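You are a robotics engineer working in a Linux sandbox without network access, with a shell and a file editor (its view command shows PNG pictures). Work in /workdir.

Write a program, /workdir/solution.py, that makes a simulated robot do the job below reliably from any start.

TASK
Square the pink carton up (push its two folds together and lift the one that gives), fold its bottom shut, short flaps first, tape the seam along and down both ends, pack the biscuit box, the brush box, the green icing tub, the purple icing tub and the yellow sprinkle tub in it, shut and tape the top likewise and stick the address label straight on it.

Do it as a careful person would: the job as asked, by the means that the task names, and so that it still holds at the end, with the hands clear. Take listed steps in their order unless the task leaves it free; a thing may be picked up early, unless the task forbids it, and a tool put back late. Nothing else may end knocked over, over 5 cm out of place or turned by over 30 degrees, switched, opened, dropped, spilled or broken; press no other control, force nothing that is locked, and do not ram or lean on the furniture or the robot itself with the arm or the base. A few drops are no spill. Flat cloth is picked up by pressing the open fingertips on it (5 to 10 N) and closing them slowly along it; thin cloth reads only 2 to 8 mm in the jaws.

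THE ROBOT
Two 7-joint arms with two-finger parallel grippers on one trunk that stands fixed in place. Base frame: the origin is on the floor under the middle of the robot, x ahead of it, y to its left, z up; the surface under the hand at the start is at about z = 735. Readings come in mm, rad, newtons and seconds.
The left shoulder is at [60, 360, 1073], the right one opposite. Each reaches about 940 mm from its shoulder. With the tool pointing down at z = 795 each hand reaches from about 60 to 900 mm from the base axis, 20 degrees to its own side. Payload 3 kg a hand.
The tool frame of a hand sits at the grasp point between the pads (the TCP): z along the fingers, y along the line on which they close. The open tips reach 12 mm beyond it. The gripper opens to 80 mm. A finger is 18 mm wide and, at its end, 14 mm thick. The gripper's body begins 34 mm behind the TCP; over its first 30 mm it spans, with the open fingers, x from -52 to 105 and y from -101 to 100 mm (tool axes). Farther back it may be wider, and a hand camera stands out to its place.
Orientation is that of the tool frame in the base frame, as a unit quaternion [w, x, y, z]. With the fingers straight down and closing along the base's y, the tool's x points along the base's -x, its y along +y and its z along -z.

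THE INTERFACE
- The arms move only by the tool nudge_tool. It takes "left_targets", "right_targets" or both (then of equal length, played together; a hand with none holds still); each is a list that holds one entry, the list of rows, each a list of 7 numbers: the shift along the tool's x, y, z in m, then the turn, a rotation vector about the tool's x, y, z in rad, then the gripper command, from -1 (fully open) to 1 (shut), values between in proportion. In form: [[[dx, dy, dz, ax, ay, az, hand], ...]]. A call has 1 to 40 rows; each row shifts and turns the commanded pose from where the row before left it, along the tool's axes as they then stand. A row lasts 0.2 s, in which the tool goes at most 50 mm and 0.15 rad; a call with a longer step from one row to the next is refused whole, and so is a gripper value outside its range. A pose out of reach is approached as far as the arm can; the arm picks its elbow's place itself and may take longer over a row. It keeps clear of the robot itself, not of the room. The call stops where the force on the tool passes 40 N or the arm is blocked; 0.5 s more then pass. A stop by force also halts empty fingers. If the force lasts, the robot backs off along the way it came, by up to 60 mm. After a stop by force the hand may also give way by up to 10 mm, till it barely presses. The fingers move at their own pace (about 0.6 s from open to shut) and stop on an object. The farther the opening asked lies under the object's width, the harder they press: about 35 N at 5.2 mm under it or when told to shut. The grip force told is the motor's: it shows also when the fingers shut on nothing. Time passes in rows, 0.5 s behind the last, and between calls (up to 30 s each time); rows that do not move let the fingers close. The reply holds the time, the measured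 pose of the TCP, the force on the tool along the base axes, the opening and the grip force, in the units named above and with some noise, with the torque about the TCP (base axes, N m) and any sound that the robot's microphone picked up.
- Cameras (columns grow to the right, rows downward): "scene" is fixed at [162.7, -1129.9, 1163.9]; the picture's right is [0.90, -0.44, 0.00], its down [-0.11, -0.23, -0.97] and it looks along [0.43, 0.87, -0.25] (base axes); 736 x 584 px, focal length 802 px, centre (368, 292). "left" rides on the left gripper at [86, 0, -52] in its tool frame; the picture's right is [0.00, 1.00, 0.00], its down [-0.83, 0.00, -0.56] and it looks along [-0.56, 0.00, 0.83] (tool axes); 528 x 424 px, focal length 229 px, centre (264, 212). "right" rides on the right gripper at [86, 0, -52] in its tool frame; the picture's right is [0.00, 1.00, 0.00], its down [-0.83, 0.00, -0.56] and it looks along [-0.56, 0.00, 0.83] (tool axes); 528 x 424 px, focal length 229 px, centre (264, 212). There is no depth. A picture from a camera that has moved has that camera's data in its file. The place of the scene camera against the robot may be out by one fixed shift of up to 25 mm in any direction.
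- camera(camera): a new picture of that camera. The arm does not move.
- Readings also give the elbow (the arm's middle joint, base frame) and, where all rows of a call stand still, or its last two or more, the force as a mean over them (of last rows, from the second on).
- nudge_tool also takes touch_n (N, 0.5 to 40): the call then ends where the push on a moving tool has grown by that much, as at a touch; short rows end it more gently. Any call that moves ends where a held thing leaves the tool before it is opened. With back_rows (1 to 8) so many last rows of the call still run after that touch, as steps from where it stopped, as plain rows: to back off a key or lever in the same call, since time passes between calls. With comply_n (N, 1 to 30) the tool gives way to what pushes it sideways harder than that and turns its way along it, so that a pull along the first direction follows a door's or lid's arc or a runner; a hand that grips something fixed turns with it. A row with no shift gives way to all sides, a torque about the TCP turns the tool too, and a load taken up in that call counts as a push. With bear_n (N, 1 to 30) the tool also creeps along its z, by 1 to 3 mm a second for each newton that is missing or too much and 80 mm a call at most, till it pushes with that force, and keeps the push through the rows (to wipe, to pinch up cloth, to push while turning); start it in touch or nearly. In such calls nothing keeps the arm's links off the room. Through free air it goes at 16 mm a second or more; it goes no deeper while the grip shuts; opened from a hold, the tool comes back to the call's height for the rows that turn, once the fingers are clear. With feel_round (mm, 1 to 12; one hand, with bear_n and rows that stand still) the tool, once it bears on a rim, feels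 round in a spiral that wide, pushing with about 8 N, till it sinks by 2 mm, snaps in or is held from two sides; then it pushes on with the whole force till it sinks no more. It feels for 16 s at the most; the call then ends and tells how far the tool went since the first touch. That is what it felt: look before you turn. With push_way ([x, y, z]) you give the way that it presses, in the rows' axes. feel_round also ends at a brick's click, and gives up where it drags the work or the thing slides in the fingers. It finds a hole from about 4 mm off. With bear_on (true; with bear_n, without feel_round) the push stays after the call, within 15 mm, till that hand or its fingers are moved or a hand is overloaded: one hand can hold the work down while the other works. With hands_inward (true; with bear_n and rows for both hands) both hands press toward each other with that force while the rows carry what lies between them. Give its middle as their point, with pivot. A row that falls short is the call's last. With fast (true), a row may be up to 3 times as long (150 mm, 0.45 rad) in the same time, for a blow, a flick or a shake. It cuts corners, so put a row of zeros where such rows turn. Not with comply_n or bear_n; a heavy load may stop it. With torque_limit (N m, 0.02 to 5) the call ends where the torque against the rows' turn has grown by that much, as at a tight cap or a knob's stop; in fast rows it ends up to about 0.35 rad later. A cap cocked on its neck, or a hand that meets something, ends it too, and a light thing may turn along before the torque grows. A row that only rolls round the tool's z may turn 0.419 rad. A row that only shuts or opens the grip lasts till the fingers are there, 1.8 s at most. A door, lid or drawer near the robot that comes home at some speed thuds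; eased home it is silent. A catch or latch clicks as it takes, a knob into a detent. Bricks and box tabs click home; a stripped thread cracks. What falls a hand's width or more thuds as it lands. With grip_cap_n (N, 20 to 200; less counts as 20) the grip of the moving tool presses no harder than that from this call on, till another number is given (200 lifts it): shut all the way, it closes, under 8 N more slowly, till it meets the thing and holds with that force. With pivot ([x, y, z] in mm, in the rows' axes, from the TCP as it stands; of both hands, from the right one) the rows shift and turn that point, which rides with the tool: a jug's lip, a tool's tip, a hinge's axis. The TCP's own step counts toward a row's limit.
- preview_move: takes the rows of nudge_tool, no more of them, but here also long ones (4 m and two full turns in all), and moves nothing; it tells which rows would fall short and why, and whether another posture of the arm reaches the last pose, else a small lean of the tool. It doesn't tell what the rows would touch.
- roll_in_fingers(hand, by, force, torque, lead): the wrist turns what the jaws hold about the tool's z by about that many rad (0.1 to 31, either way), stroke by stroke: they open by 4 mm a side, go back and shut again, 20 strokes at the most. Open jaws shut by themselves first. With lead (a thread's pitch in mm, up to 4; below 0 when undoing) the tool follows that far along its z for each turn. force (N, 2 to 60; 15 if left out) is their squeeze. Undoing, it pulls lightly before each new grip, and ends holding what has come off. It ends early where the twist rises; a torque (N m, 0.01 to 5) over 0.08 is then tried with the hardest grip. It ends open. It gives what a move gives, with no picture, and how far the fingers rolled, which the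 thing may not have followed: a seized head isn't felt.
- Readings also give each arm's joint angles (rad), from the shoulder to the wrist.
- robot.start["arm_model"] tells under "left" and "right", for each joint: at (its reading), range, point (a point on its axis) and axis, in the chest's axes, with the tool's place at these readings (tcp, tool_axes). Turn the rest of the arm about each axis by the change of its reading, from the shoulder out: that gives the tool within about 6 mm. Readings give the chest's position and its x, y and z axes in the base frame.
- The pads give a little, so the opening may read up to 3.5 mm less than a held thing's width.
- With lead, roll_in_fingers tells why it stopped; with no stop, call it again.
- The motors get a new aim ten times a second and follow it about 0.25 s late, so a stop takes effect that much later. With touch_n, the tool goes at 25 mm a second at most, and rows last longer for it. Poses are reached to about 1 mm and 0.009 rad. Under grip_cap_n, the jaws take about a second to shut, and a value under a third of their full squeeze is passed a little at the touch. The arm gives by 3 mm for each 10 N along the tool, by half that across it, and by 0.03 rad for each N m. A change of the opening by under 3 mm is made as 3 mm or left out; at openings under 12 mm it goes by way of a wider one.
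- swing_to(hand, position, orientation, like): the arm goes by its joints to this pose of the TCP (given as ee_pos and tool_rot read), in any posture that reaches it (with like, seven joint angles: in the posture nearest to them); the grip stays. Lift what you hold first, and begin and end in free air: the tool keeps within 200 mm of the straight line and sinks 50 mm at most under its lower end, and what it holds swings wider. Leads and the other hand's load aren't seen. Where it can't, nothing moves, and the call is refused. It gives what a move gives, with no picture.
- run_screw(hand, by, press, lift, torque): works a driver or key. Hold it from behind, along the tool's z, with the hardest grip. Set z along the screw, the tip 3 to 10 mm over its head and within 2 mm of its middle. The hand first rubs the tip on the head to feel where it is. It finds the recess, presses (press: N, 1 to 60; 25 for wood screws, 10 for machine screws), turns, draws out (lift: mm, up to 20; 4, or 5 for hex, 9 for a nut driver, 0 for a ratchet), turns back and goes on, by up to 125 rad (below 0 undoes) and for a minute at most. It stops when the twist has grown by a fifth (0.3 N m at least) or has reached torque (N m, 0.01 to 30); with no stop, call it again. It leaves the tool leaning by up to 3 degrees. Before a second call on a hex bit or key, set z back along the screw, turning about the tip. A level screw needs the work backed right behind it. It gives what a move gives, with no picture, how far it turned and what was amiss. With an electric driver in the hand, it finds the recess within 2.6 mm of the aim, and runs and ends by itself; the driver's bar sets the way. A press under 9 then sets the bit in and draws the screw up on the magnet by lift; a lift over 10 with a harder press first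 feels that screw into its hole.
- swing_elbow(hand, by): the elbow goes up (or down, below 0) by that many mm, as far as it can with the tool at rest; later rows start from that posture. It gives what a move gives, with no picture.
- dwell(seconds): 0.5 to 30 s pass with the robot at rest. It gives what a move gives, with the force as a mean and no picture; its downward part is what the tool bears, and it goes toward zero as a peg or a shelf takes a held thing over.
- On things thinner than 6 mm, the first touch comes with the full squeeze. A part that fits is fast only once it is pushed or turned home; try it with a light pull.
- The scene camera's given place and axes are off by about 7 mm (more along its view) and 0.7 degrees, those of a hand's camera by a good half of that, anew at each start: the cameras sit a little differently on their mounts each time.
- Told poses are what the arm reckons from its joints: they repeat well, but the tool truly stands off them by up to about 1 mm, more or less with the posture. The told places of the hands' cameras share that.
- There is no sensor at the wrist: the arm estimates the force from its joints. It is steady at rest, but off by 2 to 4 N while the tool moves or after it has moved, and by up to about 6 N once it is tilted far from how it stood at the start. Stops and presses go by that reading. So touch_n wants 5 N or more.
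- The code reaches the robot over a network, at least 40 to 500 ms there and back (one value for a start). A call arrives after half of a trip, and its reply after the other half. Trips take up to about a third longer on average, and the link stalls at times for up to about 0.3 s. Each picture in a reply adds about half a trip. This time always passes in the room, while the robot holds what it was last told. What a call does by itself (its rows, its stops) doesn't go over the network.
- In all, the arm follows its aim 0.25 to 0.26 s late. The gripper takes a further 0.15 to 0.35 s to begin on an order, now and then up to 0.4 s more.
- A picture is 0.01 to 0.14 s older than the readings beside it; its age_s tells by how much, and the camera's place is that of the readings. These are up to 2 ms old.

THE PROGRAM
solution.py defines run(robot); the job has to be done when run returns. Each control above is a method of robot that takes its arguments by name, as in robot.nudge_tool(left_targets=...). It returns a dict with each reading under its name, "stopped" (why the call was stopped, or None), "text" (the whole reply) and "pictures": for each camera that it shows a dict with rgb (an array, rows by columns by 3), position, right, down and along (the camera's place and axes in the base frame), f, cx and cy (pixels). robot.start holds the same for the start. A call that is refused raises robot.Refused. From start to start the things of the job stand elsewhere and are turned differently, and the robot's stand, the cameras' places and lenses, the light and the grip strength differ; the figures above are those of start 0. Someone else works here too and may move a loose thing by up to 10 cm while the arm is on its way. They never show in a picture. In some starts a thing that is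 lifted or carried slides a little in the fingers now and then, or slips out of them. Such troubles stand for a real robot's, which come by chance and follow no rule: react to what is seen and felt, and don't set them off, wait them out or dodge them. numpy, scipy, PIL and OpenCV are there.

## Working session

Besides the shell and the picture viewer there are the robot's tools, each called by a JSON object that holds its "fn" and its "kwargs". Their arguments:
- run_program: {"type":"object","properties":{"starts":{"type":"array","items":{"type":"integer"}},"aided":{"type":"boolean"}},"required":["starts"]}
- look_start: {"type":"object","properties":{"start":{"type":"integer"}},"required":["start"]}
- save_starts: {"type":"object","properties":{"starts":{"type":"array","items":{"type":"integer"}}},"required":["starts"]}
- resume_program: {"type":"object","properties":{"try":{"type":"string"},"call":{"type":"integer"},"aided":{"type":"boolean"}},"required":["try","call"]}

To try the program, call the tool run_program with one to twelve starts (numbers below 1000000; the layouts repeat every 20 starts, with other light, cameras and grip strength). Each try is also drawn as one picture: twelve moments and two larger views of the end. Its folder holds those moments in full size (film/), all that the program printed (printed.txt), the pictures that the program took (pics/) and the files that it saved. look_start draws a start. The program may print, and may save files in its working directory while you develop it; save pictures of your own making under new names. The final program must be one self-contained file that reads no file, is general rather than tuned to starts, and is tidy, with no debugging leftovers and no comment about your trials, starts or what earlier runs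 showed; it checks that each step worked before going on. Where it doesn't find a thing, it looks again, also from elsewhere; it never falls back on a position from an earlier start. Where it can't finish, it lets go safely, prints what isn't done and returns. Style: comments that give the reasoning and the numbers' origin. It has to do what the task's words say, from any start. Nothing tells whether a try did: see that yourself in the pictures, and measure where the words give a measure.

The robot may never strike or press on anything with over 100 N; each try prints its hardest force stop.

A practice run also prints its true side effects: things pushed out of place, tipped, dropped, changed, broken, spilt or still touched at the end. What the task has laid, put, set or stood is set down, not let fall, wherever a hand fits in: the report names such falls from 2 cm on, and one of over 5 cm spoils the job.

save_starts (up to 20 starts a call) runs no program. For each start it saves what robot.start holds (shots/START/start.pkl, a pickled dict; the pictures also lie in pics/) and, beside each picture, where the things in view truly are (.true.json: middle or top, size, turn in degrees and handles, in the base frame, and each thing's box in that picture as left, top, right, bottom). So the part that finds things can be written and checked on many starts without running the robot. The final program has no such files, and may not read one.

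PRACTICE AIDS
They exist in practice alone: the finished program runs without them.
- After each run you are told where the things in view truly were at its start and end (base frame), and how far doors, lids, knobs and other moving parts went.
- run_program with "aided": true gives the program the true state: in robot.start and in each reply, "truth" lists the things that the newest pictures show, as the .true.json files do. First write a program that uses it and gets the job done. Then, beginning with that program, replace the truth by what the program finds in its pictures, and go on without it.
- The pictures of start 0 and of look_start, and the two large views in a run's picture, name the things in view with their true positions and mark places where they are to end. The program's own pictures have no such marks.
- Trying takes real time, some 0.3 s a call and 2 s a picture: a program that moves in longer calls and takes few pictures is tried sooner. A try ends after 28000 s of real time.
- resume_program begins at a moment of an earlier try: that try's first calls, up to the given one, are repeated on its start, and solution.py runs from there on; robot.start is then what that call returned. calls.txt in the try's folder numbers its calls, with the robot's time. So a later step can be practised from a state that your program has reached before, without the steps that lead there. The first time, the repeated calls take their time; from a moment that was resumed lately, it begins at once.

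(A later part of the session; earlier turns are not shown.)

{"fn": "run_program", "kwargs": {"starts": [1,3,2,5,6,9,11,15,18,19], "aided": true}}

```text
start 1: the program ran to its end; ended at 1103 s after 622 calls; force stops 0; side effects: none; picture: runs/074_start1/film.png
truly, at the start (base frame, mm): pink carton middle [438.0, 55.0, 737.0], turned -83.0 degrees; biscuit box middle [682.0, 77.0, 752.0], turned 6.0 degrees; pink carton inside top [394.0, 49.0, 813.0], turned -83.0 degrees; brush box middle [627.0, 212.0, 745.0], turned 7.0 degrees; green icing tub middle [692.0, -3.0, 753.0], turned 65.0 degrees; purple icing tub middle [405.0, 297.0, 753.0], turned -7.0 degrees; yellow sprinkle tub middle [390.0, 446.0, 753.0], turned 109.0 degrees; address label middle [575.0, 345.0, 810.0], turned -108.0 degrees; label feeder middle [600.0, 337.0, 772.0], turned -108.0 degrees; pink carton back top flap middle [545.0, -82.0, 746.0], turned to 0.0 degrees (shut 90.0, open 0.0); pink carton front top flap middle [526.0, 66.0, 737.0], turned to 0.0 degrees (shut 90.0, open 0.0); pink carton back wall middle [457.0, -94.0, 746.0], turned to 178.0 degrees (shut 90.0, open 0.0); pink carton left top flap middle [518.0, 96.0, 743.0], turned to 0.0 degrees (shut 90.0, open 0.0); pink carton right wall middle [461.0, -124.0, 739.0], turned to 2.0 degrees (shut 90.0, open 0.0); pink carton left wall middle [434.0, 85.0, 743.0], turned to 2.0 degrees (shut 90.0, open 0.0); red tape gun middle [519.0, -265.0, 764.0], turned 13.0 degrees
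truly, at the end (base frame, mm): pink carton middle [546.0, -37.0, 787.0], turned -92.0 degrees; address label middle [506.0, -30.0, 840.0], turned 177.0 degrees; pink carton right top flap middle [465.0, -104.0, 830.0], turned to 95.6 degrees (shut 90.0, open 0.0); red tape gun middle [522.0, -271.0, 764.0], turned 12.0 degrees; pink carton right wall middle [464.0, -142.0, 787.0], turned to 88.7 degrees (shut 90.0, open 0.0); label feeder middle [600.0, 337.0, 772.0], turned -108.0 degrees; pink carton front top flap middle [508.0, -35.0, 838.0], turned to 90.4 degrees (shut 90.0, open 0.0); pink carton back top flap middle [431.0, -35.0, 838.0], turned to 90.1 degrees (shut 90.0, open 0.0); pink carton left top flap middle [473.0, 34.0, 832.0], turned to 93.9 degrees (shut 90.0, open 0.0); pink carton left wall middle [474.0, 72.0, 787.0], turned to 88.7 degrees (shut 90.0, open 0.0)
truly, parts that move: pink carton back top flap turns from 90 (shut) to 0 (open) degrees: 0 at the start, -123.5 to 90.6 on the way, 90.1 at the end; pink carton front top flap turns from 90 (shut) to 0 (open) degrees: 0 at the start, -122.1 to 90.5 on the way, 90.4 at the end; pink carton back wall turns from 90 (shut) to 0 (open) degrees: 178 at the start, 45 to 178 on the way, 91.3 at the end; pink carton left top flap turns from 90 (shut) to 0 (open) degrees: 0 at the start, -125.3 to 156.3 on the way, 93.9 at the end; pink carton right wall turns from 90 (shut) to 0 (open) degrees: 2 at the start, 2 to 135 on the way, 88.7 at the end; pink carton left wall turns from 90 (shut) to 0 (open) degrees: 2 at the start, 2 to 135 on the way, 88.7 at the end; pink carton back bottom flap turns from 90 (shut) to 0 (open) degrees: 0 at the start, -99.3 to 90.4 on the way, 90 at the end; pink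 carton right bottom flap turns from 90 (shut) to 0 (open) degrees: -0 at the start, -0 to 153.2 on the way, 89.7 at the end
While packing the brush box: the hand meets something above the brush box. [#362 t=650]
label at [ 1.9 37.   0.1] [#610 t=1103]
The carton is packed, taped and labelled. [#610 t=1103]

start 3: the program ran to its end; ended at 1115 s after 581 calls; force stops 0; side effects: none; picture: runs/074_start3/film.png
truly, at the start (base frame, mm): biscuit box middle [783.0, 119.0, 752.0], turned 71.0 degrees; pink carton inside top [532.0, 60.0, 813.0], turned -108.0 degrees; brush box middle [743.0, -155.0, 745.0], turned -101.0 degrees; green icing tub middle [659.0, -251.0, 753.0], turned -113.0 degrees; purple icing tub middle [682.0, 390.0, 753.0], turned -175.0 degrees; yellow sprinkle tub middle [530.0, 249.0, 753.0], turned 26.0 degrees; address label middle [728.0, 268.0, 810.0], turned -99.0 degrees; pink carton back wall middle [529.0, -96.0, 746.0], turned to 178.0 degrees (shut 90.0, open 0.0); pink carton back top flap middle [614.0, -123.0, 746.0], turned to 0.0 degrees (shut 90.0, open 0.0); pink carton right wall middle [520.0, -125.0, 739.0], turned to 2.0 degrees (shut 90.0, open 0.0); pink carton right top flap middle [601.0, -150.0, 739.0], turned to -0.0 degrees (shut 90.0, open 0.0); pink carton back bottom flap middle [445.0, -69.0, 746.0], turned to 0.0 degrees (shut 90.0, open 0.0); pink carton right bottom flap middle [439.0, -99.0, 739.0], turned to -0.0 degrees (shut 90.0, open 0.0); red tape gun middle [611.0, -379.0, 764.0], turned 4.0 degrees; pink carton front top flap middle [659.0, 20.0, 737.0], turned to 0.0 degrees (shut 90.0, open 0.0); pink carton left bottom flap middle [503.0, 101.0, 743.0], turned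 to 0.0 degrees (shut 90.0, open 0.0)
truly, at the end (base frame, mm): pink carton middle [592.0, -4.0, 787.0], turned -91.0 degrees; address label middle [550.0, 0.0, 840.0], turned 178.0 degrees; pink carton right top flap middle [513.0, -73.0, 832.0], turned to 94.0 degrees (shut 90.0, open 0.0); pink carton left top flap middle [517.0, 64.0, 832.0], turned to 93.6 degrees (shut 90.0, open 0.0); pink carton right wall middle [514.0, -112.0, 787.0], turned to 88.5 degrees (shut 90.0, open 0.0); pink carton left wall middle [517.0, 102.0, 787.0], turned to 88.5 degrees (shut 90.0, open 0.0); red tape gun middle [611.0, -382.0, 764.0], turned 3.0 degrees; pink carton back top flap middle [477.0, -6.0, 838.0], turned to 90.1 degrees (shut 90.0, open 0.0); pink carton front top flap middle [554.0, -4.0, 838.0], turned to 90.4 degrees (shut 90.0, open 0.0)
truly, parts that move: pink carton back wall turns from 90 (shut) to 0 (open) degrees: 178 at the start, 45 to 178 on the way, 91.5 at the end; pink carton back top flap turns from 90 (shut) to 0 (open) degrees: 0 at the start, -122.9 to 90.5 on the way, 90.1 at the end; pink carton right wall turns from 90 (shut) to 0 (open) degrees: 2 at the start, 2 to 135 on the way, 88.5 at the end; pink carton right top flap turns from 90 (shut) to 0 (open) degrees: -0 at the start, -124.7 to 156.2 on the way, 94 at the end; pink carton back bottom flap turns from 90 (shut) to 0 (open) degrees: 0 at the start, -100.3 to 90.4 on the way, 89.9 at the end; pink carton right bottom flap turns from 90 (shut) to 0 (open) degrees: -0 at the start, -0 to 151.1 on the way, 89.7 at the end; pink carton front top flap turns from 90 (shut) to 0 (open) degrees: 0 at the start, -122.7 to 90.5 on the way, 90.4 at the end; pink carton left bottom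 flap turns from 90 (shut) to 0 (open) degrees: 0 at the start, 0 to 152.4 on the way, 89.7 at the end
While sticking the label on: stopped in row 11 (left hand): the arm was blocked (forearm on something outside); the commanded pose is now the measured one. [#523 t=1040]
label at [ 8.3 33.8 -0.7] [#551 t=1080]
label at [ 8.2 33.4 -0.6] [#575 t=1114]
The carton is packed, taped and labelled. [#575 t=1114]

start 2: the program ran to its end; ended at 1033 s after 568 calls; force stops 0; side effects: none; picture: runs/074_start2/film.png
truly, at the start (base frame, mm): pink carton middle [515.0, 115.0, 737.0], turned -90.0 degrees; biscuit box middle [782.0, 221.0, 752.0], turned -108.0 degrees; pink carton inside top [470.0, 115.0, 813.0], turned -90.0 degrees; brush box middle [704.0, -9.0, 745.0], turned -72.0 degrees; green icing tub middle [723.0, -145.0, 753.0], turned 170.0 degrees; purple icing tub middle [518.0, 286.0, 753.0], turned -159.0 degrees; yellow sprinkle tub middle [407.0, 414.0, 753.0], turned -58.0 degrees; address label middle [630.0, 345.0, 810.0], turned -90.0 degrees; label feeder middle [656.0, 345.0, 772.0], turned -90.0 degrees; red tape gun middle [554.0, -286.0, 764.0], turned 10.0 degrees; pink carton left bottom flap middle [430.0, 145.0, 743.0], turned to 0.0 degrees (shut 90.0, open 0.0); pink carton left wall middle [515.0, 145.0, 743.0], turned to 2.0 degrees (shut 90.0, open 0.0); pink carton left top flap middle [600.0, 145.0, 743.0], turned to 0.0 degrees (shut 90.0, open 0.0); pink carton front bottom flap middle [426.0, 115.0, 737.0], turned to 0.0 degrees (shut 90.0, open 0.0); pink carton front top flap middle [604.0, 115.0, 737.0], turned to 0.0 degrees (shut 90.0, open 0.0)
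truly, at the end (base frame, mm): pink carton middle [531.0, -5.0, 787.0], turned -93.0 degrees; address label middle [491.0, -1.0, 840.0], turned 179.0 degrees; pink carton right top flap middle [450.0, -72.0, 832.0], turned to 93.6 degrees (shut 90.0, open 0.0); pink carton left top flap middle [459.0, 65.0, 831.0], turned to 94.9 degrees (shut 90.0, open 0.0); red tape gun middle [557.0, -287.0, 764.0], turned 10.0 degrees; pink carton right wall middle [449.0, -111.0, 787.0], turned to 87.6 degrees (shut 90.0, open 0.0); pink carton left wall middle [460.0, 103.0, 787.0], turned to 87.6 degrees (shut 90.0, open 0.0); label feeder middle [655.0, 345.0, 772.0], turned -90.0 degrees; pink carton front top flap middle [493.0, -3.0, 838.0], turned to 90.4 degrees (shut 90.0, open 0.0); pink carton back top flap middle [416.0, -5.0, 838.0], turned to 90.0 degrees (shut 90.0, open 0.0)
truly, parts that move: pink carton left bottom flap turns from 90 (shut) to 0 (open) degrees: 0 at the start, 0 to 153.6 on the way, 89.7 at the end; pink carton left wall turns from 90 (shut) to 0 (open) degrees: 2 at the start, 2 to 135 on the way, 87.6 at the end; pink carton left top flap turns from 90 (shut) to 0 (open) degrees: 0 at the start, -122.2 to 157.7 on the way, 94.9 at the end; pink carton front bottom flap turns from 90 (shut) to 0 (open) degrees: 0 at the start, -100.5 to 90.4 on the way, 90 at the end; pink carton front top flap turns from 90 (shut) to 0 (open) degrees: 0 at the start, -121.8 to 90.4 on the way, 90.4 at the end; pink carton back wall turns from 90 (shut) to 0 (open) degrees: 178 at the start, 45 to 178 on the way, 92.4 at the end; pink carton back bottom flap turns from 90 (shut) to 0 (open) degrees: 0 at the start, -99.8 to 90.4 on the way, 90 at the end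; pink carton right wall turns from 90 (shut) to 0 (open) degrees: 2 at the start, 2 to 135 on the way, 87.6 at the end
While packing the brush box: the brush box has been moved. [#333 t=611]
label at [-1.  35.7  1.9] [#565 t=1032]
The carton is packed, taped and labelled. [#565 t=1032]

start 5: the program ran to its end; ended at 1037 s after 580 calls; force stops 0; side effects: none; picture: runs/074_start5/film.png
truly, at the start (base frame, mm): pink carton middle [582.0, 13.0, 737.0], turned -93.0 degrees; biscuit box middle [791.0, 118.0, 752.0], turned 52.0 degrees; pink carton inside top [538.0, 15.0, 813.0], turned -93.0 degrees; brush box middle [781.0, -79.0, 745.0], turned -85.0 degrees; green icing tub middle [745.0, -205.0, 753.0], turned -90.0 degrees; purple icing tub middle [542.0, 406.0, 753.0], turned -15.0 degrees; yellow sprinkle tub middle [443.0, 236.0, 753.0], turned -104.0 degrees; address label middle [642.0, 274.0, 810.0], turned -82.0 degrees; label feeder middle [668.0, 278.0, 772.0], turned -82.0 degrees; pink carton back wall middle [575.0, -137.0, 746.0], turned to 178.0 degrees (shut 90.0, open 0.0); pink carton right wall middle [574.0, -167.0, 739.0], turned to 2.0 degrees (shut 90.0, open 0.0); pink carton back top flap middle [664.0, -141.0, 746.0], turned to 0.0 degrees (shut 90.0, open 0.0); red tape gun middle [594.0, -317.0, 764.0], turned 4.0 degrees; pink carton back bottom flap middle [486.0, -132.0, 746.0], turned to 0.0 degrees (shut 90.0, open 0.0); pink carton right bottom flap middle [489.0, -163.0, 739.0], turned to -0.0 degrees (shut 90.0, open 0.0); pink carton left wall middle [584.0, 43.0, 743.0], turned to 2.0 degrees (shut 90.0, open 0.0)
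truly, at the end (base frame, mm): pink carton middle [589.0, -25.0, 787.0], turned -93.0 degrees; address label middle [546.0, -19.0, 840.0], turned 178.0 degrees; pink carton right top flap middle [507.0, -92.0, 832.0], turned to 93.2 degrees (shut 90.0, open 0.0); pink carton right wall middle [506.0, -131.0, 787.0], turned to 88.0 degrees (shut 90.0, open 0.0); pink carton left top flap middle [516.0, 45.0, 831.0], turned to 94.8 degrees (shut 90.0, open 0.0); red tape gun middle [595.0, -321.0, 764.0], turned 4.0 degrees; pink carton back top flap middle [473.0, -24.0, 838.0], turned to 90.1 degrees (shut 90.0, open 0.0); label feeder middle [667.0, 278.0, 772.0], turned -82.0 degrees; pink carton left wall middle [517.0, 83.0, 787.0], turned to 88.0 degrees (shut 90.0, open 0.0); pink carton front top flap middle [550.0, -23.0, 838.0], turned to 90.4 degrees (shut 90.0, open 0.0)
truly, parts that move: pink carton back wall turns from 90 (shut) to 0 (open) degrees: 178 at the start, 45 to 178 on the way, 92 at the end; pink carton right wall turns from 90 (shut) to 0 (open) degrees: 2 at the start, 2 to 135 on the way, 88 at the end; pink carton back top flap turns from 90 (shut) to 0 (open) degrees: 0 at the start, -125.1 to 90.5 on the way, 90.1 at the end; pink carton back bottom flap turns from 90 (shut) to 0 (open) degrees: 0 at the start, -100.2 to 90.4 on the way, 90 at the end; pink carton right bottom flap turns from 90 (shut) to 0 (open) degrees: -0 at the start, -0 to 153.8 on the way, 89.7 at the end; pink carton left wall turns from 90 (shut) to 0 (open) degrees: 2 at the start, 2 to 135 on the way, 88 at the end; pink carton front top flap turns from 90 (shut) to 0 (open) degrees: 0 at the start, -122.1 to 90.5 on the way, 90.4 at the end; pink carton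 left bottom flap turns from 90 (shut) to 0 (open) degrees: 0 at the start, 0 to 151.9 on the way, 89.7 at the end
While packing the yellow sprinkle tub: the yellow sprinkle tub is not seen in the carton. [#311 t=573]
While packing the biscuit box: the biscuit box is not seen. [#341 t=609]
While packing the biscuit box: a pose was out of reach. [#357 t=635]
label at [ 3.8 31.2  0.5] [#575 t=1036]
The carton is packed, taped and labelled. [#575 t=1036]

start 6: the program ran to its end; ended at 1046 s after 584 calls; force stops 0; side effects: none; picture: runs/074_start6/film.png
truly, at the start (base frame, mm): pink carton middle [400.0, 35.0, 737.0], turned -95.0 degrees; biscuit box middle [680.0, 30.0, 752.0], turned -112.0 degrees; pink carton inside top [356.0, 39.0, 813.0], turned -95.0 degrees; brush box middle [573.0, -107.0, 745.0], turned 69.0 degrees; green icing tub middle [527.0, -233.0, 753.0], turned -3.0 degrees; purple icing tub middle [413.0, 226.0, 753.0], turned -148.0 degrees; yellow sprinkle tub middle [327.0, 216.0, 753.0], turned -175.0 degrees; address label middle [560.0, 237.0, 810.0], turned -67.0 degrees; carton leaflet middle [808.0, -269.0, 868.0], turned -80.0 degrees; pink carton back top flap middle [475.0, -122.0, 746.0], turned to 0.0 degrees (shut 90.0, open 0.0); pink carton right top flap middle [468.0, -152.0, 739.0], turned to -0.0 degrees (shut 90.0, open 0.0); label feeder middle [584.0, 248.0, 772.0], turned -67.0 degrees; pink carton front top flap middle [488.0, 27.0, 737.0], turned to 0.0 degrees (shut 90.0, open 0.0); pink carton back wall middle [387.0, -114.0, 746.0], turned to 178.0 degrees (shut 90.0, open 0.0); pink carton right wall middle [384.0, -145.0, 739.0], turned to 2.0 degrees (shut 90.0, open 0.0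); pink carton left top flap middle [487.0, 57.0, 743.0], turned to 0.0 degrees (shut 90.0, open 0.0)
truly, at the end (base frame, mm): pink carton middle [532.0, -74.0, 787.0], turned -93.0 degrees; address label middle [493.0, -68.0, 840.0], turned 176.0 degrees; pink carton right top flap middle [449.0, -141.0, 833.0], turned to 92.3 degrees (shut 90.0, open 0.0); pink carton right wall middle [449.0, -179.0, 787.0], turned to 87.6 degrees (shut 90.0, open 0.0); pink carton front top flap middle [494.0, -72.0, 838.0], turned to 90.4 degrees (shut 90.0, open 0.0); pink carton back top flap middle [416.0, -74.0, 838.0], turned to 89.9 degrees (shut 90.0, open 0.0); label feeder middle [584.0, 248.0, 772.0], turned -67.0 degrees; red tape gun middle [473.0, -392.0, 764.0], turned 12.0 degrees; pink carton left top flap middle [461.0, -4.0, 830.0], turned to 96.5 degrees (shut 90.0, open 0.0); pink carton back wall middle [378.0, -71.0, 787.0], turned to 92.4 degrees (shut 90.0, open 0.0); pink carton left wall middle [461.0, 34.0, 787.0], turned to 87.6 degrees (shut 90.0, open 0.0)
truly, parts that move: pink carton back top flap turns from 90 (shut) to 0 (open) degrees: 0 at the start, -124.9 to 90.4 on the way, 89.9 at the end; pink carton right top flap turns from 90 (shut) to 0 (open) degrees: -0 at the start, -124.3 to 153.4 on the way, 92.3 at the end; pink carton front top flap turns from 90 (shut) to 0 (open) degrees: 0 at the start, -122.5 to 90.5 on the way, 90.4 at the end; pink carton back wall turns from 90 (shut) to 0 (open) degrees: 178 at the start, 45 to 178 on the way, 92.4 at the end; pink carton right wall turns from 90 (shut) to 0 (open) degrees: 2 at the start, 2 to 135 on the way, 87.6 at the end; pink carton left top flap turns from 90 (shut)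 to 0 (open) degrees: 0 at the start, -124.4 to 160 on the way, 96.5 at the end; pink carton left wall turns from 90 (shut) to 0 (open) degrees: 2 at the start, 2 to 135 on the way, 87.6 at the end; pink carton left bottom flap turns from 90 (shut) to 0 (open) degrees: 0 at the start, 0 to 152.1 on the way, 89.7 at the end
label at [ 2.1 33.3 -0.6] [#578 t=1046]
The carton is packed, taped and labelled. [#578 t=1046]

start 9: the program ran to its end; ended at 1308 s after 625 calls; force stops 0; side effects: none; picture: runs/074_start9/film.png
truly, at the start (base frame, mm): pink carton middle [492.0, -9.0, 737.0], turned -101.0 degrees; biscuit box middle [481.0, 167.0, 752.0], turned 172.0 degrees; pink carton inside top [448.0, -1.0, 813.0], turned -101.0 degrees; brush box middle [648.0, -118.0, 745.0], turned -92.0 degrees; green icing tub middle [659.0, -236.0, 753.0], turned -72.0 degrees; purple icing tub middle [345.0, 348.0, 753.0], turned 124.0 degrees; yellow sprinkle tub middle [465.0, 302.0, 753.0], turned -63.0 degrees; address label middle [590.0, 284.0, 810.0], turned -53.0 degrees; pink carton back top flap middle [550.0, -174.0, 746.0], turned to 0.0 degrees (shut 90.0, open 0.0); carton leaflet middle [839.0, -273.0, 868.0], turned -100.0 degrees; label feeder middle [611.0, 299.0, 772.0], turned -53.0 degrees; pink carton right top flap middle [541.0, -202.0, 739.0], turned to -0.0 degrees (shut 90.0, open 0.0); pink carton front top flap middle [579.0, -26.0, 737.0], turned to 0.0 degrees (shut 90.0, open 0.0); pink carton left top flap middle [581.0, 4.0, 743.0], turned to 0.0 degrees (shut 90.0, open 0.0); pink carton back wall middle [463.0, -157.0, 746.0], turned to 178.0 degrees (shut 90.0, open 0.0); pink carton right wall middle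 [457.0, -186.0, 739.0], turned to 2.0 degrees (shut 90.0, open 0.0)
truly, at the end (base frame, mm): pink carton middle [526.0, -55.0, 787.0], turned -93.0 degrees; address label middle [484.0, -47.0, 840.0], turned 177.0 degrees; pink carton right top flap middle [445.0, -122.0, 831.0], turned to 95.1 degrees (shut 90.0, open 0.0); pink carton right wall middle [444.0, -160.0, 787.0], turned to 88.5 degrees (shut 90.0, open 0.0); pink carton front top flap middle [487.0, -53.0, 838.0], turned to 90.4 degrees (shut 90.0, open 0.0); red tape gun middle [488.0, -404.0, 764.0], turned 9.0 degrees; label feeder middle [611.0, 299.0, 772.0], turned -53.0 degrees; pink carton back top flap middle [410.0, -53.0, 838.0], turned to 90.1 degrees (shut 90.0, open 0.0); pink carton left top flap middle [453.0, 15.0, 832.0], turned to 92.8 degrees (shut 90.0, open 0.0); pink carton left wall middle [453.0, 54.0, 787.0], turned to 88.5 degrees (shut 90.0, open 0.0); pink carton back wall middle [372.0, -52.0, 787.0], turned to 91.5 degrees (shut 90.0, open 0.0)
truly, parts that move: pink carton back top flap turns from 90 (shut) to 0 (open) degrees: 0 at the start, -124.6 to 90.5 on the way, 90.1 at the end; pink carton right top flap turns from 90 (shut) to 0 (open) degrees: -0 at the start, -125.1 to 157.7 on the way, 95.1 at the end; pink carton front top flap turns from 90 (shut) to 0 (open) degrees: 0 at the start, -122 to 90.4 on the way, 90.4 at the end; pink carton left top flap turns from 90 (shut) to 0 (open) degrees: 0 at the start, -124.3 to 154.2 on the way, 92.8 at the end; pink carton back wall turns from 90 (shut) to 0 (open) degrees: 178 at the start, 45 to 178 on the way, 91.5 at the end; pink carton right wall turns from 90 (shut) to 0 (open) degrees: 2 at the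 start, 2 to 135 on the way, 88.5 at the end; pink carton left wall turns from 90 (shut) to 0 (open) degrees: 2 at the start, 2 to 135 on the way, 88.5 at the end; pink carton right bottom flap turns from 90 (shut) to 0 (open) degrees: -0 at the start, -0 to 154.2 on the way, 89.7 at the end
While packing the green icing tub: the green icing tub has been moved. [#236 t=545]
label at [ 3.5 34.2 -0.6] [#617 t=1306]
The carton is packed, taped and labelled. [#617 t=1306]

start 11: the program ran to its end; ended at 572 s after 285 calls; force stops 0; side effects: parcel gun is still touched; picture: runs/074_start11/film.png
truly, at the start (base frame, mm): pink carton middle [644.0, 20.0, 737.0], turned -98.0 degrees; biscuit box middle [847.0, 70.0, 752.0], turned -22.0 degrees; pink carton inside top [600.0, 26.0, 813.0], turned -98.0 degrees; brush box middle [799.0, -85.0, 745.0], turned -105.0 degrees; green icing tub middle [801.0, -210.0, 753.0], turned -62.0 degrees; purple icing tub middle [530.0, 242.0, 753.0], turned 12.0 degrees; yellow sprinkle tub middle [503.0, 333.0, 753.0], turned 116.0 degrees; address label middle [695.0, 291.0, 810.0], turned -97.0 degrees; pink carton back bottom flap middle [534.0, -116.0, 746.0], turned to 0.0 degrees (shut 90.0, open 0.0); pink carton right bottom flap middle [534.0, -146.0, 739.0], turned to -0.0 degrees (shut 90.0, open 0.0); pink carton back wall middle [622.0, -129.0, 746.0], turned to 178.0 degrees (shut 90.0, open 0.0); pink carton right wall middle [618.0, -159.0, 739.0], turned to 2.0 degrees (shut 90.0, open 0.0); pink carton back top flap middle [710.0, -142.0, 746.0], turned to 0.0 degrees (shut 90.0, open 0.0); pink carton front bottom flap middle [556.0, 33.0, 737.0], turned to 0.0 degrees (shut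 90.0, open 0.0); pink carton left bottom flap middle [565.0, 62.0, 743.0], turned to 0.0 degrees (shut 90.0, open 0.0); red tape gun middle [638.0, -387.0, 764.0], turned 6.0 degrees
truly, at the end (base frame, mm): pink carton middle [499.0, -45.0, 861.0], turned -87.0 degrees; biscuit box middle [847.0, 70.0, 752.0], turned -22.0 degrees; pink carton inside top [575.0, -40.0, 906.0], turned -87.0 degrees; brush box middle [799.0, -85.0, 745.0], turned -105.0 degrees; green icing tub middle [801.0, -210.0, 753.0], turned -62.0 degrees; purple icing tub middle [530.0, 242.0, 753.0], turned 12.0 degrees; address label middle [695.0, 291.0, 810.0], turned -97.0 degrees; red tape gun middle [559.0, 185.0, 1033.0], turned -86.0 degrees; pink carton back bottom flap middle [614.0, -44.0, 913.0], turned to 88.6 degrees (shut 90.0, open 0.0); pink carton right bottom flap middle [581.0, -112.0, 907.0], turned to 91.2 degrees (shut 90.0, open 0.0); pink carton back wall middle [652.0, -41.0, 861.0], turned to 92.2 degrees (shut 90.0, open 0.0); pink carton left bottom flap middle [570.0, 25.0, 907.0], turned to 91.9 degrees (shut 90.0, open 0.0); pink carton front bottom flap middle [537.0, -43.0, 914.0], turned to 87.9 degrees (shut 90.0, open 0.0); pink carton right wall middle [582.0, -150.0, 861.0], turned to 87.8 degrees (shut 90.0, open 0.0); pink carton left wall middle [569.0, 64.0, 861.0], turned to 87.8 degrees (shut 90.0, open 0.0); pink carton back top flap middle [652.0, -41.0, 773.0], turned to 1.1 degrees (shut 90.0, open 0.0)
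truly, parts that move: pink carton back bottom flap turns from 90 (shut) to 0 (open) degrees: 0 at the start, -99.9 to 90.4 on the way, 88.6 at the end; pink carton right bottom flap turns from 90 (shut) to 0 (open) degrees: -0 at the start, -0 to 151.4 on the way, 91.2 at the end; pink carton back wall turns from 90 (shut) to 0 (open) degrees: 178 at the start, 45 to 178 on the way, 92.2 at the end; pink carton right wall turns from 90 (shut) to 0 (open) degrees: 2 at the start, 2 to 135 on the way, 87.8 at the end; pink carton back top flap turns from 90 (shut) to 0 (open) degrees: 0 at the start, 0 to 1.1 on the way, 1.1 at the end; pink carton front bottom flap turns from 90 (shut) to 0 (open) degrees: 0 at the start, -101 to 90.4 on the way, 87.9 at the end; pink carton left bottom flap turns from 90 (shut) to 0 (open) degrees: 0 at the start, -0.1 to 152.4 on the way, 91.9 at the end; pink carton left wall turns from 90 (shut) to 0 (open) degrees: 2 at the start, 2 to 135 on the way, 87.8 at the end
While squaring the carton up: the carton does not stay square. [#51 t=100]
While taping the bottom: a pose was out of reach. [#229 t=535]
While taping the bottom: the arms find no way to their places. [#230 t=538]
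While taping the bottom: the arms find no way to their places. [#231 t=547]
While taping the bottom: the arms find no way to their places. [#232 t=556]
Not done: taping the bottom, turning the carton over, opening its top out, packing the green icing tub, packing the purple icing tub, packing the yellow sprinkle tub, packing the biscuit box, packing the brush box, folding the top shut, taping the top, sticking the label on. [#233 t=564]
While clearing the hands: the arms find no way to their places. [#233 t=564]

start 15: the program ran to its end; ended at 1201 s after 638 calls; force stops 0; side effects: none; picture: runs/074_start15/film.png
truly, at the start (base frame, mm): pink carton middle [465.0, 27.0, 737.0], turned -71.0 degrees; biscuit box middle [791.0, 139.0, 752.0], turned -87.0 degrees; pink carton inside top [423.0, 12.0, 813.0], turned -71.0 degrees; brush box middle [687.0, -148.0, 745.0], turned -91.0 degrees; green icing tub middle [700.0, 18.0, 753.0], turned -162.0 degrees; purple icing tub middle [416.0, 316.0, 753.0], turned 66.0 degrees; yellow sprinkle tub middle [632.0, 316.0, 753.0], turned 151.0 degrees; address label middle [619.0, 203.0, 810.0], turned -93.0 degrees; label feeder middle [645.0, 201.0, 772.0], turned -93.0 degrees; pink carton left top flap middle [536.0, 83.0, 743.0], turned to 0.0 degrees (shut 90.0, open 0.0); pink carton left wall middle [456.0, 55.0, 743.0], turned to 2.0 degrees (shut 90.0, open 0.0); pink carton front top flap middle [549.0, 56.0, 737.0], turned to 0.0 degrees (shut 90.0, open 0.0); pink carton right top flap middle [605.0, -115.0, 739.0], turned to -0.0 degrees (shut 90.0, open 0.0); pink carton back top flap middle [599.0, -85.0, 746.0], turned to 0.0 degrees (shut 90.0, open 0.0); pink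 carton right wall middle [525.0, -143.0, 739.0], turned to 2.0 degrees (shut 90.0, open 0.0); pink carton back wall middle [515.0, -115.0, 746.0], turned to 178.0 degrees (shut 90.0, open 0.0)
truly, at the end (base frame, mm): pink carton middle [518.0, -11.0, 787.0], turned -92.0 degrees; address label middle [479.0, -4.0, 840.0], turned 178.0 degrees; pink carton right top flap middle [438.0, -78.0, 831.0], turned to 94.1 degrees (shut 90.0, open 0.0); pink carton left top flap middle [445.0, 59.0, 832.0], turned to 93.5 degrees (shut 90.0, open 0.0); red tape gun middle [558.0, -383.0, 764.0], turned 2.0 degrees; pink carton right wall middle [437.0, -116.0, 787.0], turned to 88.7 degrees (shut 90.0, open 0.0); pink carton left wall middle [445.0, 97.0, 787.0], turned to 88.7 degrees (shut 90.0, open 0.0); label feeder middle [645.0, 201.0, 772.0], turned -93.0 degrees; pink carton front top flap middle [480.0, -10.0, 838.0], turned to 90.4 degrees (shut 90.0, open 0.0); pink carton back top flap middle [403.0, -10.0, 838.0], turned to 90.1 degrees (shut 90.0, open 0.0)
truly, parts that move: pink carton left top flap turns from 90 (shut) to 0 (open) degrees: 0 at the start, -124.5 to 155.3 on the way, 93.5 at the end; pink carton left wall turns from 90 (shut) to 0 (open) degrees: 2 at the start, 2 to 135 on the way, 88.7 at the end; pink carton front top flap turns from 90 (shut) to 0 (open) degrees: 0 at the start, -121 to 90.5 on the way, 90.4 at the end; pink carton right top flap turns from 90 (shut) to 0 (open) degrees: -0 at the start, -125.5 to 156.2 on the way, 94.1 at the end; pink carton back top flap turns from 90 (shut) to 0 (open) degrees: 0 at the start, -125.3 to 90.5 on the way, 90.1 at the end; pink carton right wall turns from 90 (shut) to 0 (open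) degrees: 2 at the start, 2 to 135 on the way, 88.7 at the end; pink carton back wall turns from 90 (shut) to 0 (open) degrees: 178 at the start, 45 to 178 on the way, 91.3 at the end; pink carton right bottom flap turns from 90 (shut) to 0 (open) degrees: -0 at the start, -0 to 153.5 on the way, 89.7 at the end
While packing the green icing tub: the green icing tub has been moved. [#248 t=507]
While sticking the label on: stopped in row 5 (left hand): the arm was blocked (forearm on something outside); the commanded pose is now the measured one. [#583 t=1124]
label at [ 4.3 37.   0. ] [#612 t=1166]
label at [ 4.4 36.8  0. ] [#636 t=1200]
The carton is packed, taped and labelled. [#636 t=1200]

start 18: the program ran to its end; ended at 989 s after 559 calls; force stops 0; side effects: none; picture: runs/074_start18/film.png
truly, at the start (base frame, mm): pink carton middle [507.0, -26.0, 737.0], turned -92.0 degrees; biscuit box middle [736.0, 146.0, 752.0], turned 76.0 degrees; pink carton inside top [462.0, -25.0, 813.0], turned -92.0 degrees; brush box middle [713.0, -104.0, 745.0], turned -96.0 degrees; green icing tub middle [726.0, -247.0, 753.0], turned -1.0 degrees; purple icing tub middle [403.0, 214.0, 753.0], turned -36.0 degrees; yellow sprinkle tub middle [437.0, 345.0, 753.0], turned -63.0 degrees; address label middle [551.0, 240.0, 810.0], turned -113.0 degrees; red tape gun middle [560.0, -368.0, 764.0], turned 6.0 degrees; pink carton back top flap middle [590.0, -180.0, 746.0], turned to 0.0 degrees (shut 90.0, open 0.0); label feeder middle [575.0, 230.0, 772.0], turned -113.0 degrees; pink carton back wall middle [501.0, -176.0, 746.0], turned to 178.0 degrees (shut 90.0, open 0.0); pink carton right wall middle [500.0, -207.0, 739.0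], turned to 2.0 degrees (shut 90.0, open 0.0); pink carton right bottom flap middle [415.0, -203.0, 739.0], turned to -0.0 degrees (shut 90.0, open 0.0); pink carton back bottom flap middle [412.0, -173.0, 746.0], turned to 0.0 degrees (shut 90.0, open 0.0); pink carton front top flap middle [596.0, -30.0, 737.0], turned to 0.0 degrees (shut 90.0, open 0.0)
truly, at the end (base frame, mm): pink carton middle [519.0, -49.0, 787.0], turned -91.0 degrees; address label middle [476.0, -42.0, 840.0], turned 179.0 degrees; pink carton right top flap middle [439.0, -119.0, 831.0], turned to 94.4 degrees (shut 90.0, open 0.0); pink carton right wall middle [439.0, -157.0, 787.0], turned to 88.1 degrees (shut 90.0, open 0.0); label feeder middle [574.0, 230.0, 772.0], turned -113.0 degrees; pink carton front top flap middle [480.0, -49.0, 838.0], turned to 90.4 degrees (shut 90.0, open 0.0); red tape gun middle [562.0, -369.0, 764.0], turned 6.0 degrees; pink carton back top flap middle [403.0, -51.0, 838.0], turned to 90.1 degrees (shut 90.0, open 0.0); pink carton left top flap middle [444.0, 19.0, 832.0], turned to 93.2 degrees (shut 90.0, open 0.0); pink carton left wall middle [444.0, 57.0, 787.0], turned to 88.1 degrees (shut 90.0, open 0.0); pink carton back wall middle [365.0, -51.0, 787.0], turned to 91.9 degrees (shut 90.0, open 0.0)
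truly, parts that move: pink carton back top flap turns from 90 (shut) to 0 (open) degrees: 0 at the start, -124.8 to 90.5 on the way, 90.1 at the end; pink carton back wall turns from 90 (shut) to 0 (open) degrees: 178 at the start, 45 to 178 on the way, 91.9 at the end; pink carton right wall turns from 90 (shut) to 0 (open) degrees: 2 at the start, 2 to 135 on the way, 88.1 at the end; pink carton right bottom flap turns from 90 (shut) to 0 (open) degrees: -0 at the start, -0 to 153.4 on the way, 89.7 at the end; pink carton back bottom flap turns from 90 (shut) to 0 (open) degrees: 0 at the start, -100.3 to 90.4 on the way, 90 at the end; pink carton front top flap turns from 90 (shut) to 0 (open) degrees: 0 at the start, -122.8 to 90.4 on the way, 90.4 at the end; pink carton left wall turns from 90 (shut) to 0 (open) degrees: 2 at the start, 2 to 135 on the way, 88.1 at the end; pink carton left bottom flap turns from 90 (shut) to 0 (open) degrees: 0 at the start, 0 to 151.3 on the way, 89.7 at the end
label at [ 4.7 31.6  0.3] [#546 t=988]
The carton is packed, taped and labelled. [#546 t=988]

start 19: the program ran to its end; ended at 1135 s after 576 calls; force stops 0; side effects: none; picture: runs/074_start19/film.png
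truly, at the start (base frame, mm): pink carton middle [490.0, 55.0, 737.0], turned -81.0 degrees; biscuit box middle [749.0, 93.0, 752.0], turned 101.0 degrees; pink carton inside top [446.0, 48.0, 813.0], turned -81.0 degrees; brush box middle [660.0, 215.0, 745.0], turned 176.0 degrees; green icing tub middle [748.0, -41.0, 753.0], turned 87.0 degrees; purple icing tub middle [399.0, 284.0, 753.0], turned -175.0 degrees; yellow sprinkle tub middle [519.0, 215.0, 753.0], turned -54.0 degrees; address label middle [601.0, 339.0, 810.0], turned -76.0 degrees; label feeder middle [626.0, 346.0, 772.0], turned -76.0 degrees; pink carton left wall middle [486.0, 85.0, 743.0], turned to 2.0 degrees (shut 90.0, open 0.0); pink carton left top flap middle [570.0, 98.0, 743.0], turned to 0.0 degrees (shut 90.0, open 0.0); pink carton left bottom flap middle [402.0, 71.0, 743.0], turned to 0.0 degrees (shut 90.0, open 0.0); pink carton back bottom flap middle [426.0, -107.0, 746.0], turned to 0.0 degrees (shut 90.0, open 0.0); pink carton front top flap middle [578.0, 69.0, 737.0], turned to 0.0 degrees (shut 90.0, open 0.0); pink carton right bottom flap middle [435.0, -136.0, 739.0], turned to -0.0 degrees (shut 90.0, open 0.0); pink carton front bottom flap middle [403.0, 41.0, 737.0], turned to 0.0 degrees (shut 90.0, open 0.0)
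truly, at the end (base frame, mm): pink carton middle [519.0, -15.0, 787.0], turned -93.0 degrees; address label middle [478.0, -7.0, 840.0], turned 177.0 degrees; pink carton right top flap middle [438.0, -81.0, 831.0], turned to 94.1 degrees (shut 90.0, open 0.0); pink carton left top flap middle [447.0, 56.0, 831.0], turned to 94.1 degrees (shut 90.0, open 0.0); red tape gun middle [569.0, -264.0, 764.0], turned 16.0 degrees; pink carton right wall middle [436.0, -119.0, 787.0], turned to 88.5 degrees (shut 90.0, open 0.0); label feeder middle [626.0, 346.0, 772.0], turned -76.0 degrees; pink carton left wall middle [448.0, 94.0, 787.0], turned to 88.5 degrees (shut 90.0, open 0.0); pink carton front top flap middle [481.0, -13.0, 838.0], turned to 90.4 degrees (shut 90.0, open 0.0); pink carton back top flap middle [404.0, -12.0, 838.0], turned to 90.1 degrees (shut 90.0, open 0.0)
truly, parts that move: pink carton left wall turns from 90 (shut) to 0 (open) degrees: 2 at the start, 2 to 135 on the way, 88.5 at the end; pink carton left top flap turns from 90 (shut) to 0 (open) degrees: 0 at the start, -123.4 to 156.3 on the way, 94.1 at the end; pink carton left bottom flap turns from 90 (shut) to 0 (open) degrees: 0 at the start, 0 to 154 on the way, 89.7 at the end; pink carton back bottom flap turns from 90 (shut) to 0 (open) degrees: 0 at the start, -101.2 to 90.4 on the way, 90.1 at the end; pink carton front top flap turns from 90 (shut) to 0 (open) degrees: 0 at the start, -122.5 to 90.5 on the way, 90.4 at the end; pink carton right bottom flap turns from 90 (shut) to 0 (open) degrees: -0 at the start, -0 to 151.3 on the way, 89.7 at the end; pink carton front bottom flap turns from 90 (shut) to 0 (open) degrees: 0 at the start, -101 to 90.4 on the way, 90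 at the end; pink carton back wall turns from 90 (shut) to 0 (open) degrees: 178 at the start, 45 to 178 on the way, 91.5 at the end
label at [ 4.9 32.5  1.4] [#571 t=1133]
The carton is packed, taped and labelled. [#571 t=1133]
```

```bash
cd /workdir && cat > dev/tr.sh <<'EOF'
#!/bin/bash
# tr.sh run before after [width]
grep -v "heard: rip" /workdir/runs/$1/log.txt | grep -n -B${2:-6} -A${3:-0} "^PRINT While" | cut -d- -f2- | cut -c1-${4:-170}
EOF
chmod +x dev/tr.sh; echo S11; dev/tr.sh 074_start11 14 3 | head -50; echo S1; dev/tr.sh 074_start1 16 0; echo S5; dev/tr.sh 074_start5 7 0
```

```text
S11
#30 57s ready<open_tube R[ 603 -204  930] F[-1  0  0] w79.9
   #33 carton [648. 123. -98.   3.] 0.72/384 0.72/384 0.72/384 0.72/385 err [0.1 0.2 0.2 0.5] true [] 
#34 62s open_tube<square_up L[651 143 801] F[0 1 0] w50.0 R[ 602 -204  813] F[0 2 1] w79.9
   #37 carton [647. 123. -98.   2.] 0.62/253 0.62/253 0.62/253 0.62/253 err [-0.5  0.4  0.3  0.3] true [] 
#38 68s open_tube<square_up L[653 145 761] F[-5  5 23] w50.0 R[ 603 -203  762] F[ 0  2 -2] w79.9
#39 76s open_tube<square_up L[643  83 755] F[-1 -4  7] w50.0 R[ 613 -133  899] F[-2  0 -1] w79.9
#40 79s open_tube<square_up L[644  92 755] F[-1 -3 10] w50.0 R[ 615 -114  900] F[-2  0 -1] w79.9
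#41 82s open_tube<square_up L[651 152 950] F[ 0 -1  0] w50.0 R[ 615 -116  899] F[-2  2 -1] w79.9
#42 88s open_tube<square_up L[651 152 950] F[-1  1  0] w50.0 R[628 -21 861] F[ 1  1 -2] w79.9
#43 93s dwell<open_tube
#44 97s open_tube<square_up L[651 152 950] F[-2  1  0] w50.0 R[ 614 -123  903] F[-1  1 -2] w79.9
#45 100s open_tube<square_up L[651 152 950] F[0 0 1] w50.0 R[ 612 -133  995] F[1 0 1] w79.9
   #48 carton [645. 104. -98.   2.] 0.10/47 0.17/79 0.23/115 0.82/477 err [ 0.2 -1.   0.1  0.3] true [] 
   #51 carton [645. 104. -98.   2.] 0.82/475 err [ 0.2 -1.   0.1  0.3] true [] 
45:PRINT While squaring the carton up: the carton does not stay square.
#52 109s ready<rest L[ 480  300 1140] F[ 0 -1  0] w50.0
#53 111s ready<rest R[ 480 -300 1140] F[ 0  3 -1] w79.9
   #56 carton [644. 105. -98.   2.] 0.90/445 err [-0.1 -0.2  0.   0.1] true [] 
-
#218 507s press<down_left_wall R[554 240 982] F[-1  6 -2] w21.8
#219 510s down_left_wall<lay R[554 240 971] F[-3  6 -1] w21.8
#220 512s down_left_wall<lay R[554 240 961] F[-1  9 -2] w21.8
#221 514s down_left_wall<lay R[553 239 951] F[-2  6 -1] w21.8
#222 517s down_left_wall<lay R[553 239 941] F[-2  7 -4] w21.8
#223 519s cut<down_left_wall R[554 229 958] F[ 0  8 -2] w21.8
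#224 522s cut<down_left_wall R[556 210 984] F[-1  6 -3] w21.8
#225 525s cut<down_left_wall R[ 557  188 1007] F[ 0  5 -2] w22.0
#226 527s cut<down_left_wall R[ 558  175 1017] F[ 0  6 -2] w22.0
#227 529s cut<down_left_wall R[ 558  168 1022] F[ 0  6 -1] w22.0
   >> heard: snap
#228 532s down_left_wall<lay R[ 556  222 1017] F[ 0  0 -2] w22.0
#229 535s down_left_wall<lay L[ 670  -45 1023] F[0 1 0] w79.9
   >> left hand out of reach, approached as far as the arm can: row 8 (row 8: the arm would meet the other arm; short by 6.0 mm and 0.0 rad)
210:PRINT While taping the bottom: a pose was out of reach.
#230 538s withdraw< R[ 556  222 1045] F[0 1 0] w21.8
   >> right hand out of reach, approached as far as the arm can: row 3 (row 3: the arm would meet the other arm; short by 14.0 mm and 0.0 rad)
   route right 3 -85
-
   route right 3 -85
   >> swing_to refused: it found no way there; nothing moved
   route right 3 -85
   >> swing_to refused: it found no way there; nothing moved
   route right 3 -85
   >> swing_to refused: it found no way there; nothing moved
   route right 3 -85
   >> swing_to refused: it found no way there; nothing moved
   route right 3 -85
   >> swing_to refused: it found no way there; nothing moved
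   route right 3 -85
   >> swing_to refused: it found no way there; nothing moved
S1
   #349 find brush box [627. 213.   7.] 1.00/55 err [ 0.5  1.1 -0.4] 
#350 632s drag<draw_out L[627 213 788] F[ 1  1 -2] w60.0
#351 634s drag<draw_out L[627 213 768] F[0 0 1] w60.0
   >> stopped in row 7 (left hand): the force on the tool changed by as much as was asked; the commanded pose now lies on the row's line, as far along as the tool got
#352 638s drag<draw_out L[648 153 766] F[ 1  2 -2] w60.0
#353 640s drag<draw_out L[647 152 966] F[2 0 0] w60.0
   #354 find brush box [634. 202.   7.] 0.87/45 err [ 0.3  0.1 -0.6] 
#355 641s ready<fetch L[647 152 967] F[1 0 0] w52.1
#356 644s ready<fetch L[634 202 990] F[ 1 -1 -2] w52.1
#357 645s close_in<fetch L[634 202 991] F[ 0  0 -3] w52.1
   #358 find brush box [635. 202.   8.] 1.00/55 err [ 0.9 -0.2 -0.5] 
#359 647s close_in<fetch L[635 201 796] F[2 2 1] w52.1
   #360 find brush box [635. 202.   7.] 0.96/104 err [ 1.   0.1 -0.5] 
#361 648s fetch<pack L[635 201 795] F[2 2 1] w52.1
#362 650s fetch<pack L[635 202 776] F[0 0 1] w52.1
   >> stopped in row 6 (left hand): the force on the tool changed by as much as was asked; the commanded pose now lies on the row's line, as far along as the tool got
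338:PRINT While packing the brush box: the hand meets something above the brush box.
S5
#305 563s stow<pack R[507 -29 901] F[0 0 0] w46.5
#306 565s stow<pack R[507 -29 846] F[ 0  1 -2] w46.5
#307 567s stow<pack R[507 -28 796] F[1 1 0] w46.5
#308 569s jaws<let_go R[507 -28 796] F[1 1 0] w56.6
#309 572s stow<pack R[507 -29 900] F[ 0  2 -2] w56.6
#310 573s stow<pack R[ 507  -30 1001] F[ 0  1 -1] w56.6
   #311 inside yellow sprinkle tub False [ 33.   0. 760.] tilt 0
289:PRINT While packing the yellow sprinkle tub: the yellow sprinkle tub is not seen in the carton.
-
#335 602s ready<rest R[ 580 -420 1200] F[ 0  2 -2] w56.6
#336 603s ready<fetch L[ 446  332 1170] F[ 0 -1  0] w69.5
#337 606s ready<fetch L[ 790  116 1007] F[0 0 0] w69.5
#338 606s close_in<fetch L[ 790  118 1007] F[ 0 -1 -1] w69.5
   #339 find biscuit box [790. 116.  52.] 1.00/44 err [-1.1 -2.1  0.1] 
#340 609s close_in<fetch L[790 114 812] F[ 0 -1  0] w69.5
   #341 find biscuit box None 0.29/27 0.56/67 0.05/3 0.31/26
319:PRINT While packing the biscuit box: the biscuit box is not seen.
-
#352 626s close_in<fetch L[854 160 811] F[ 1 -1 -1] w69.5
   #353 find biscuit box [855. 163.  52.] 0.98/94 err [ 1.2 -0.5 -0.2] 
#354 627s fetch<pack L[856 161 811] F[ 0 -2 -1] w69.5
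#355 630s fetch<pack L[853 163 766] F[ 0 -1  0] w69.5
#356 632s jaws<take L[853 163 767] F[ 1 -1  3] w50.9
#357 635s fetch<pack L[854 163 994] F[ 0 -1 -2] w50.9
   >> left hand out of reach, approached as far as the arm can: row 10 (row 10: the arm is stretched; short by 13.0 mm and 0.0 rad)
340:PRINT While packing the biscuit box: a pose was out of reach.
```

```bash
cd /workdir && echo S3; grep -v "heard: rip" runs/074_start3/log.txt | sed -n '/sticking the label on [0-9]/,$p' | cut -c1-170 | head -52; echo S15;  dev/tr.sh 074_start15 8 0 | tail -10; echo S1;  sed -n '/packing the brush box [0-9]/,/folding the top/p' runs/074_start1/log.txt | grep -A9 "drag<draw" | tail -14 | cut -c1-150
```

```text
S3
===== sticking the label on 492 981.4 cpu 33
   #495 label_on_top None 0.00/0 0.00/0 0.00/0
#496 986s ready<rest R[ 580 -421 1200] F[0 1 0] w50.0
#497 987s ready<peel L[ 480  300 1140] F[-1  1  0] w50.0
#498 991s ready<peel L[630 277 946] F[-1  3  2] w50.0
#499 992s close_in<peel L[629 278 946] F[0 2 2] w50.0
   #500 find label [728. 268.  -9.] 1.00/51 err [0.2 0.3 0.1] 
#501 994s close_in<peel L[629 277 852] F[-2  3  4] w50.0
   #502 find label [728. 268.  -9.] 1.00/62 err [-0.5 -0.1  0.4] 
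#503 995s peel<stick_label L[628 276 851] F[0 4 3] w50.0
#504 998s peel<stick_label L[678 268 823] F[-1  3  2] w50.0
#505 1000s jaws<peel L[678 268 823] F[-2  3  2] w14.0
#506 1002s peel<stick_label L[678 268 833] F[-1  4  2] w0.4
#507 1005s peel<stick_label L[659 271 871] F[-1  3  2] w0.4
#508 1009s peel<stick_label L[ 542   43 1043] F[-1  2 -1] w0.4
#509 1011s ready<lay_label R[ 580 -420 1200] F[0 0 0] w36.0
#510 1014s ready<lay_label R[ 546 -122  998] F[ 0  0 -1] w36.0
   #512 carton [516.  -6.  89.   1.  92.  92.  90.  90.] 0.79/297 err [ 0.7  0.7 -0.2 -0.3] true [nan 94. 90. 90.] 
#513 1017s lay_label<stick_label L[541 -10 971] F[-2  2 -1] w0.4
#514 1023s lay_label<stick_label L[542  38 873] F[-2 -1  2] w0.4
#515 1026s press<lay_label R[548 -52 867] F[-1 -1  0] w36.0
#516 1027s press<lay_label R[548 -52 855] F[-2 -1  0] w36.0
   >> stopped in row 1 (right hand): the force on the tool changed by as much as was asked; the commanded pose now lies on the row's line, as far along as the tool got
#517 1029s press<lay_label R[548 -52 855] F[-3 -1  6] w36.0
#518 1030s lay_label<stick_label R[548 -52 867] F[-1 -1 -2] w36.0
#519 1031s press<lay_label R[548 -31 867] F[ 0 -1 -1] w36.0
#520 1032s press<lay_label R[549 -32 855] F[ 0 -1  0] w36.0
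   >> stopped in row 1 (right hand): the force on the tool changed by as much as was asked; the commanded pose now lies on the row's line, as far along as the tool got
#521 1034s press<lay_label R[549 -31 855] F[-1 -1  6] w36.0
#522 1036s jaws<let_go L[542  37 874] F[-1  0  1] w9.0
#523 1040s lay_label<stick_label L[540  58 889] F[ 0 -1  0] w9.0
   >> the left forearm leant on something, up to 30 N
   >> stopped in row 11 (left hand): the arm was blocked (forearm on something outside); the commanded pose is now the measured one
PRINT While sticking the label on: stopped in row 11 (left hand): the arm was blocked (forearm on something outside); the commanded pose is now the measured one.
#524 1041s withdraw< L[539  59 934] F[-3 -1  0] w9.0
#525 1043s withdraw< R[548 -31 936] F[ 1  0 -2] w36.0
#526 1048s ready<rest L[ 480  300 1140] F[-1  1 -1] w9.0
#527 1051s ready<rest R[ 480 -300 1140] F[1 1 0] w36.0
   #530 carton [516.  -5.  89.   1.  92.  92.  90.  90.] 0.81/461 err [ 0.4 -0.3  0.1 -0.4] true [94. 94. 90. 90.] 
   #530 find tape gun [ 518. -408.    3.] 0.88/219 err [-0.7 -2.5  0.3] 
   #530 find label None 0.00/0 0.25/30 0.28/16 0.25/30
#531 1055s ready<survey L[ 496  184 1110] F[-1  2  0] w9.0
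#532 1058s ready<survey R[ 496 -195 1110] F[0 0 0] w36.0
   #534 find label None 0.05/8 0.28/51 0.28/51 0.35/39
#535 1062s ready<survey L[ 606  185 1080] F[-2  0  0] w9.0
#536 1065s ready<survey R[ 606 -195 1080] F[-1  1  0] w36.0
   #538 find label None 0.03/6 0.30/74 0.37/58 0.28/68
#539 1068s ready<survey L[ 646  245 1170] F[-1  1 -1] w9.0
#540 1070s ready<survey R[ 646 -256 1170] F[0 1 0] w36.0
   #542 find label None 0.05/11 0.23/85 0.22/79 0.25/62
#543 1074s ready<survey L[ 455  375 1170] F[0 0 0] w9.0
#544 1076s ready<survey R[ 456 -385 1170] F[1 0 0] w36.0
S15
-
#579 1117s press<lay_label R[474 -35 867] F[ 0  0 -1] w36.0
#580 1119s press<lay_label R[474 -36 855] F[-1  2  1] w36.0
   >> stopped in row 1 (right hand): the force on the tool changed by as much as was asked; the commanded pose now lies on the row's line, as far along as the tool got
#581 1120s press<lay_label R[475 -35 855] F[-2  1  7] w35.6
#582 1122s jaws<let_go L[471  34 873] F[ 0  0 -3] w9.0
#583 1124s lay_label<stick_label L[469  36 878] F[-1  0 -3] w9.0
   >> the left forearm leant on something, up to 43 N
   >> stopped in row 5 (left hand): the arm was blocked (forearm on something outside); the commanded pose is now the measured one
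545:PRINT While sticking the label on: stopped in row 5 (left hand): the arm was blocked (forearm on something outside); the commanded pose is now the measured one.
S1
#378 674s drag<draw_out L[633 202 788] F[ 1  1 -1] w60.0
#379 676s drag<draw_out L[635 202 768] F[ 1  1 -1] w60.0
   >> stopped in row 7 (left hand): the force on the tool changed by as much as was asked; the commanded pose now lies on the row's line, as far along
#380 680s drag<draw_out L[653 142 768] F[1 2 2] w60.0
#381 682s drag<draw_out L[653 143 968] F[ 1  1 -3] w60.0
   #382 find brush box [650. 156.   2.] 0.93/52 err [ 0.2 -0.2 -0.3] 
#383 684s ready<fetch L[654 143 968] F[ 1  1 -2] w52.1
#384 686s ready<fetch L[650 156 990] F[ 1  0 -2] w52.1
#385 687s close_in<fetch L[651 156 989] F[ 0  0 -1] w52.1
   #386 find brush box [651. 155.   2.] 1.00/55 err [ 0.8 -0.8 -0.3] 
#387 689s close_in<fetch L[651 155 794] F[ 1  0 -1] w52.1
   #388 find brush box [650. 155.   2.] 1.00/108 err [ 0.2 -0.5 -0.4] 
#389 690s fetch<pack L[650 156 794] F[ 2  0 -2] w52.1
#390 693s fetch<pack L[650 155 749] F[ 0  0 -1] w52.1
```

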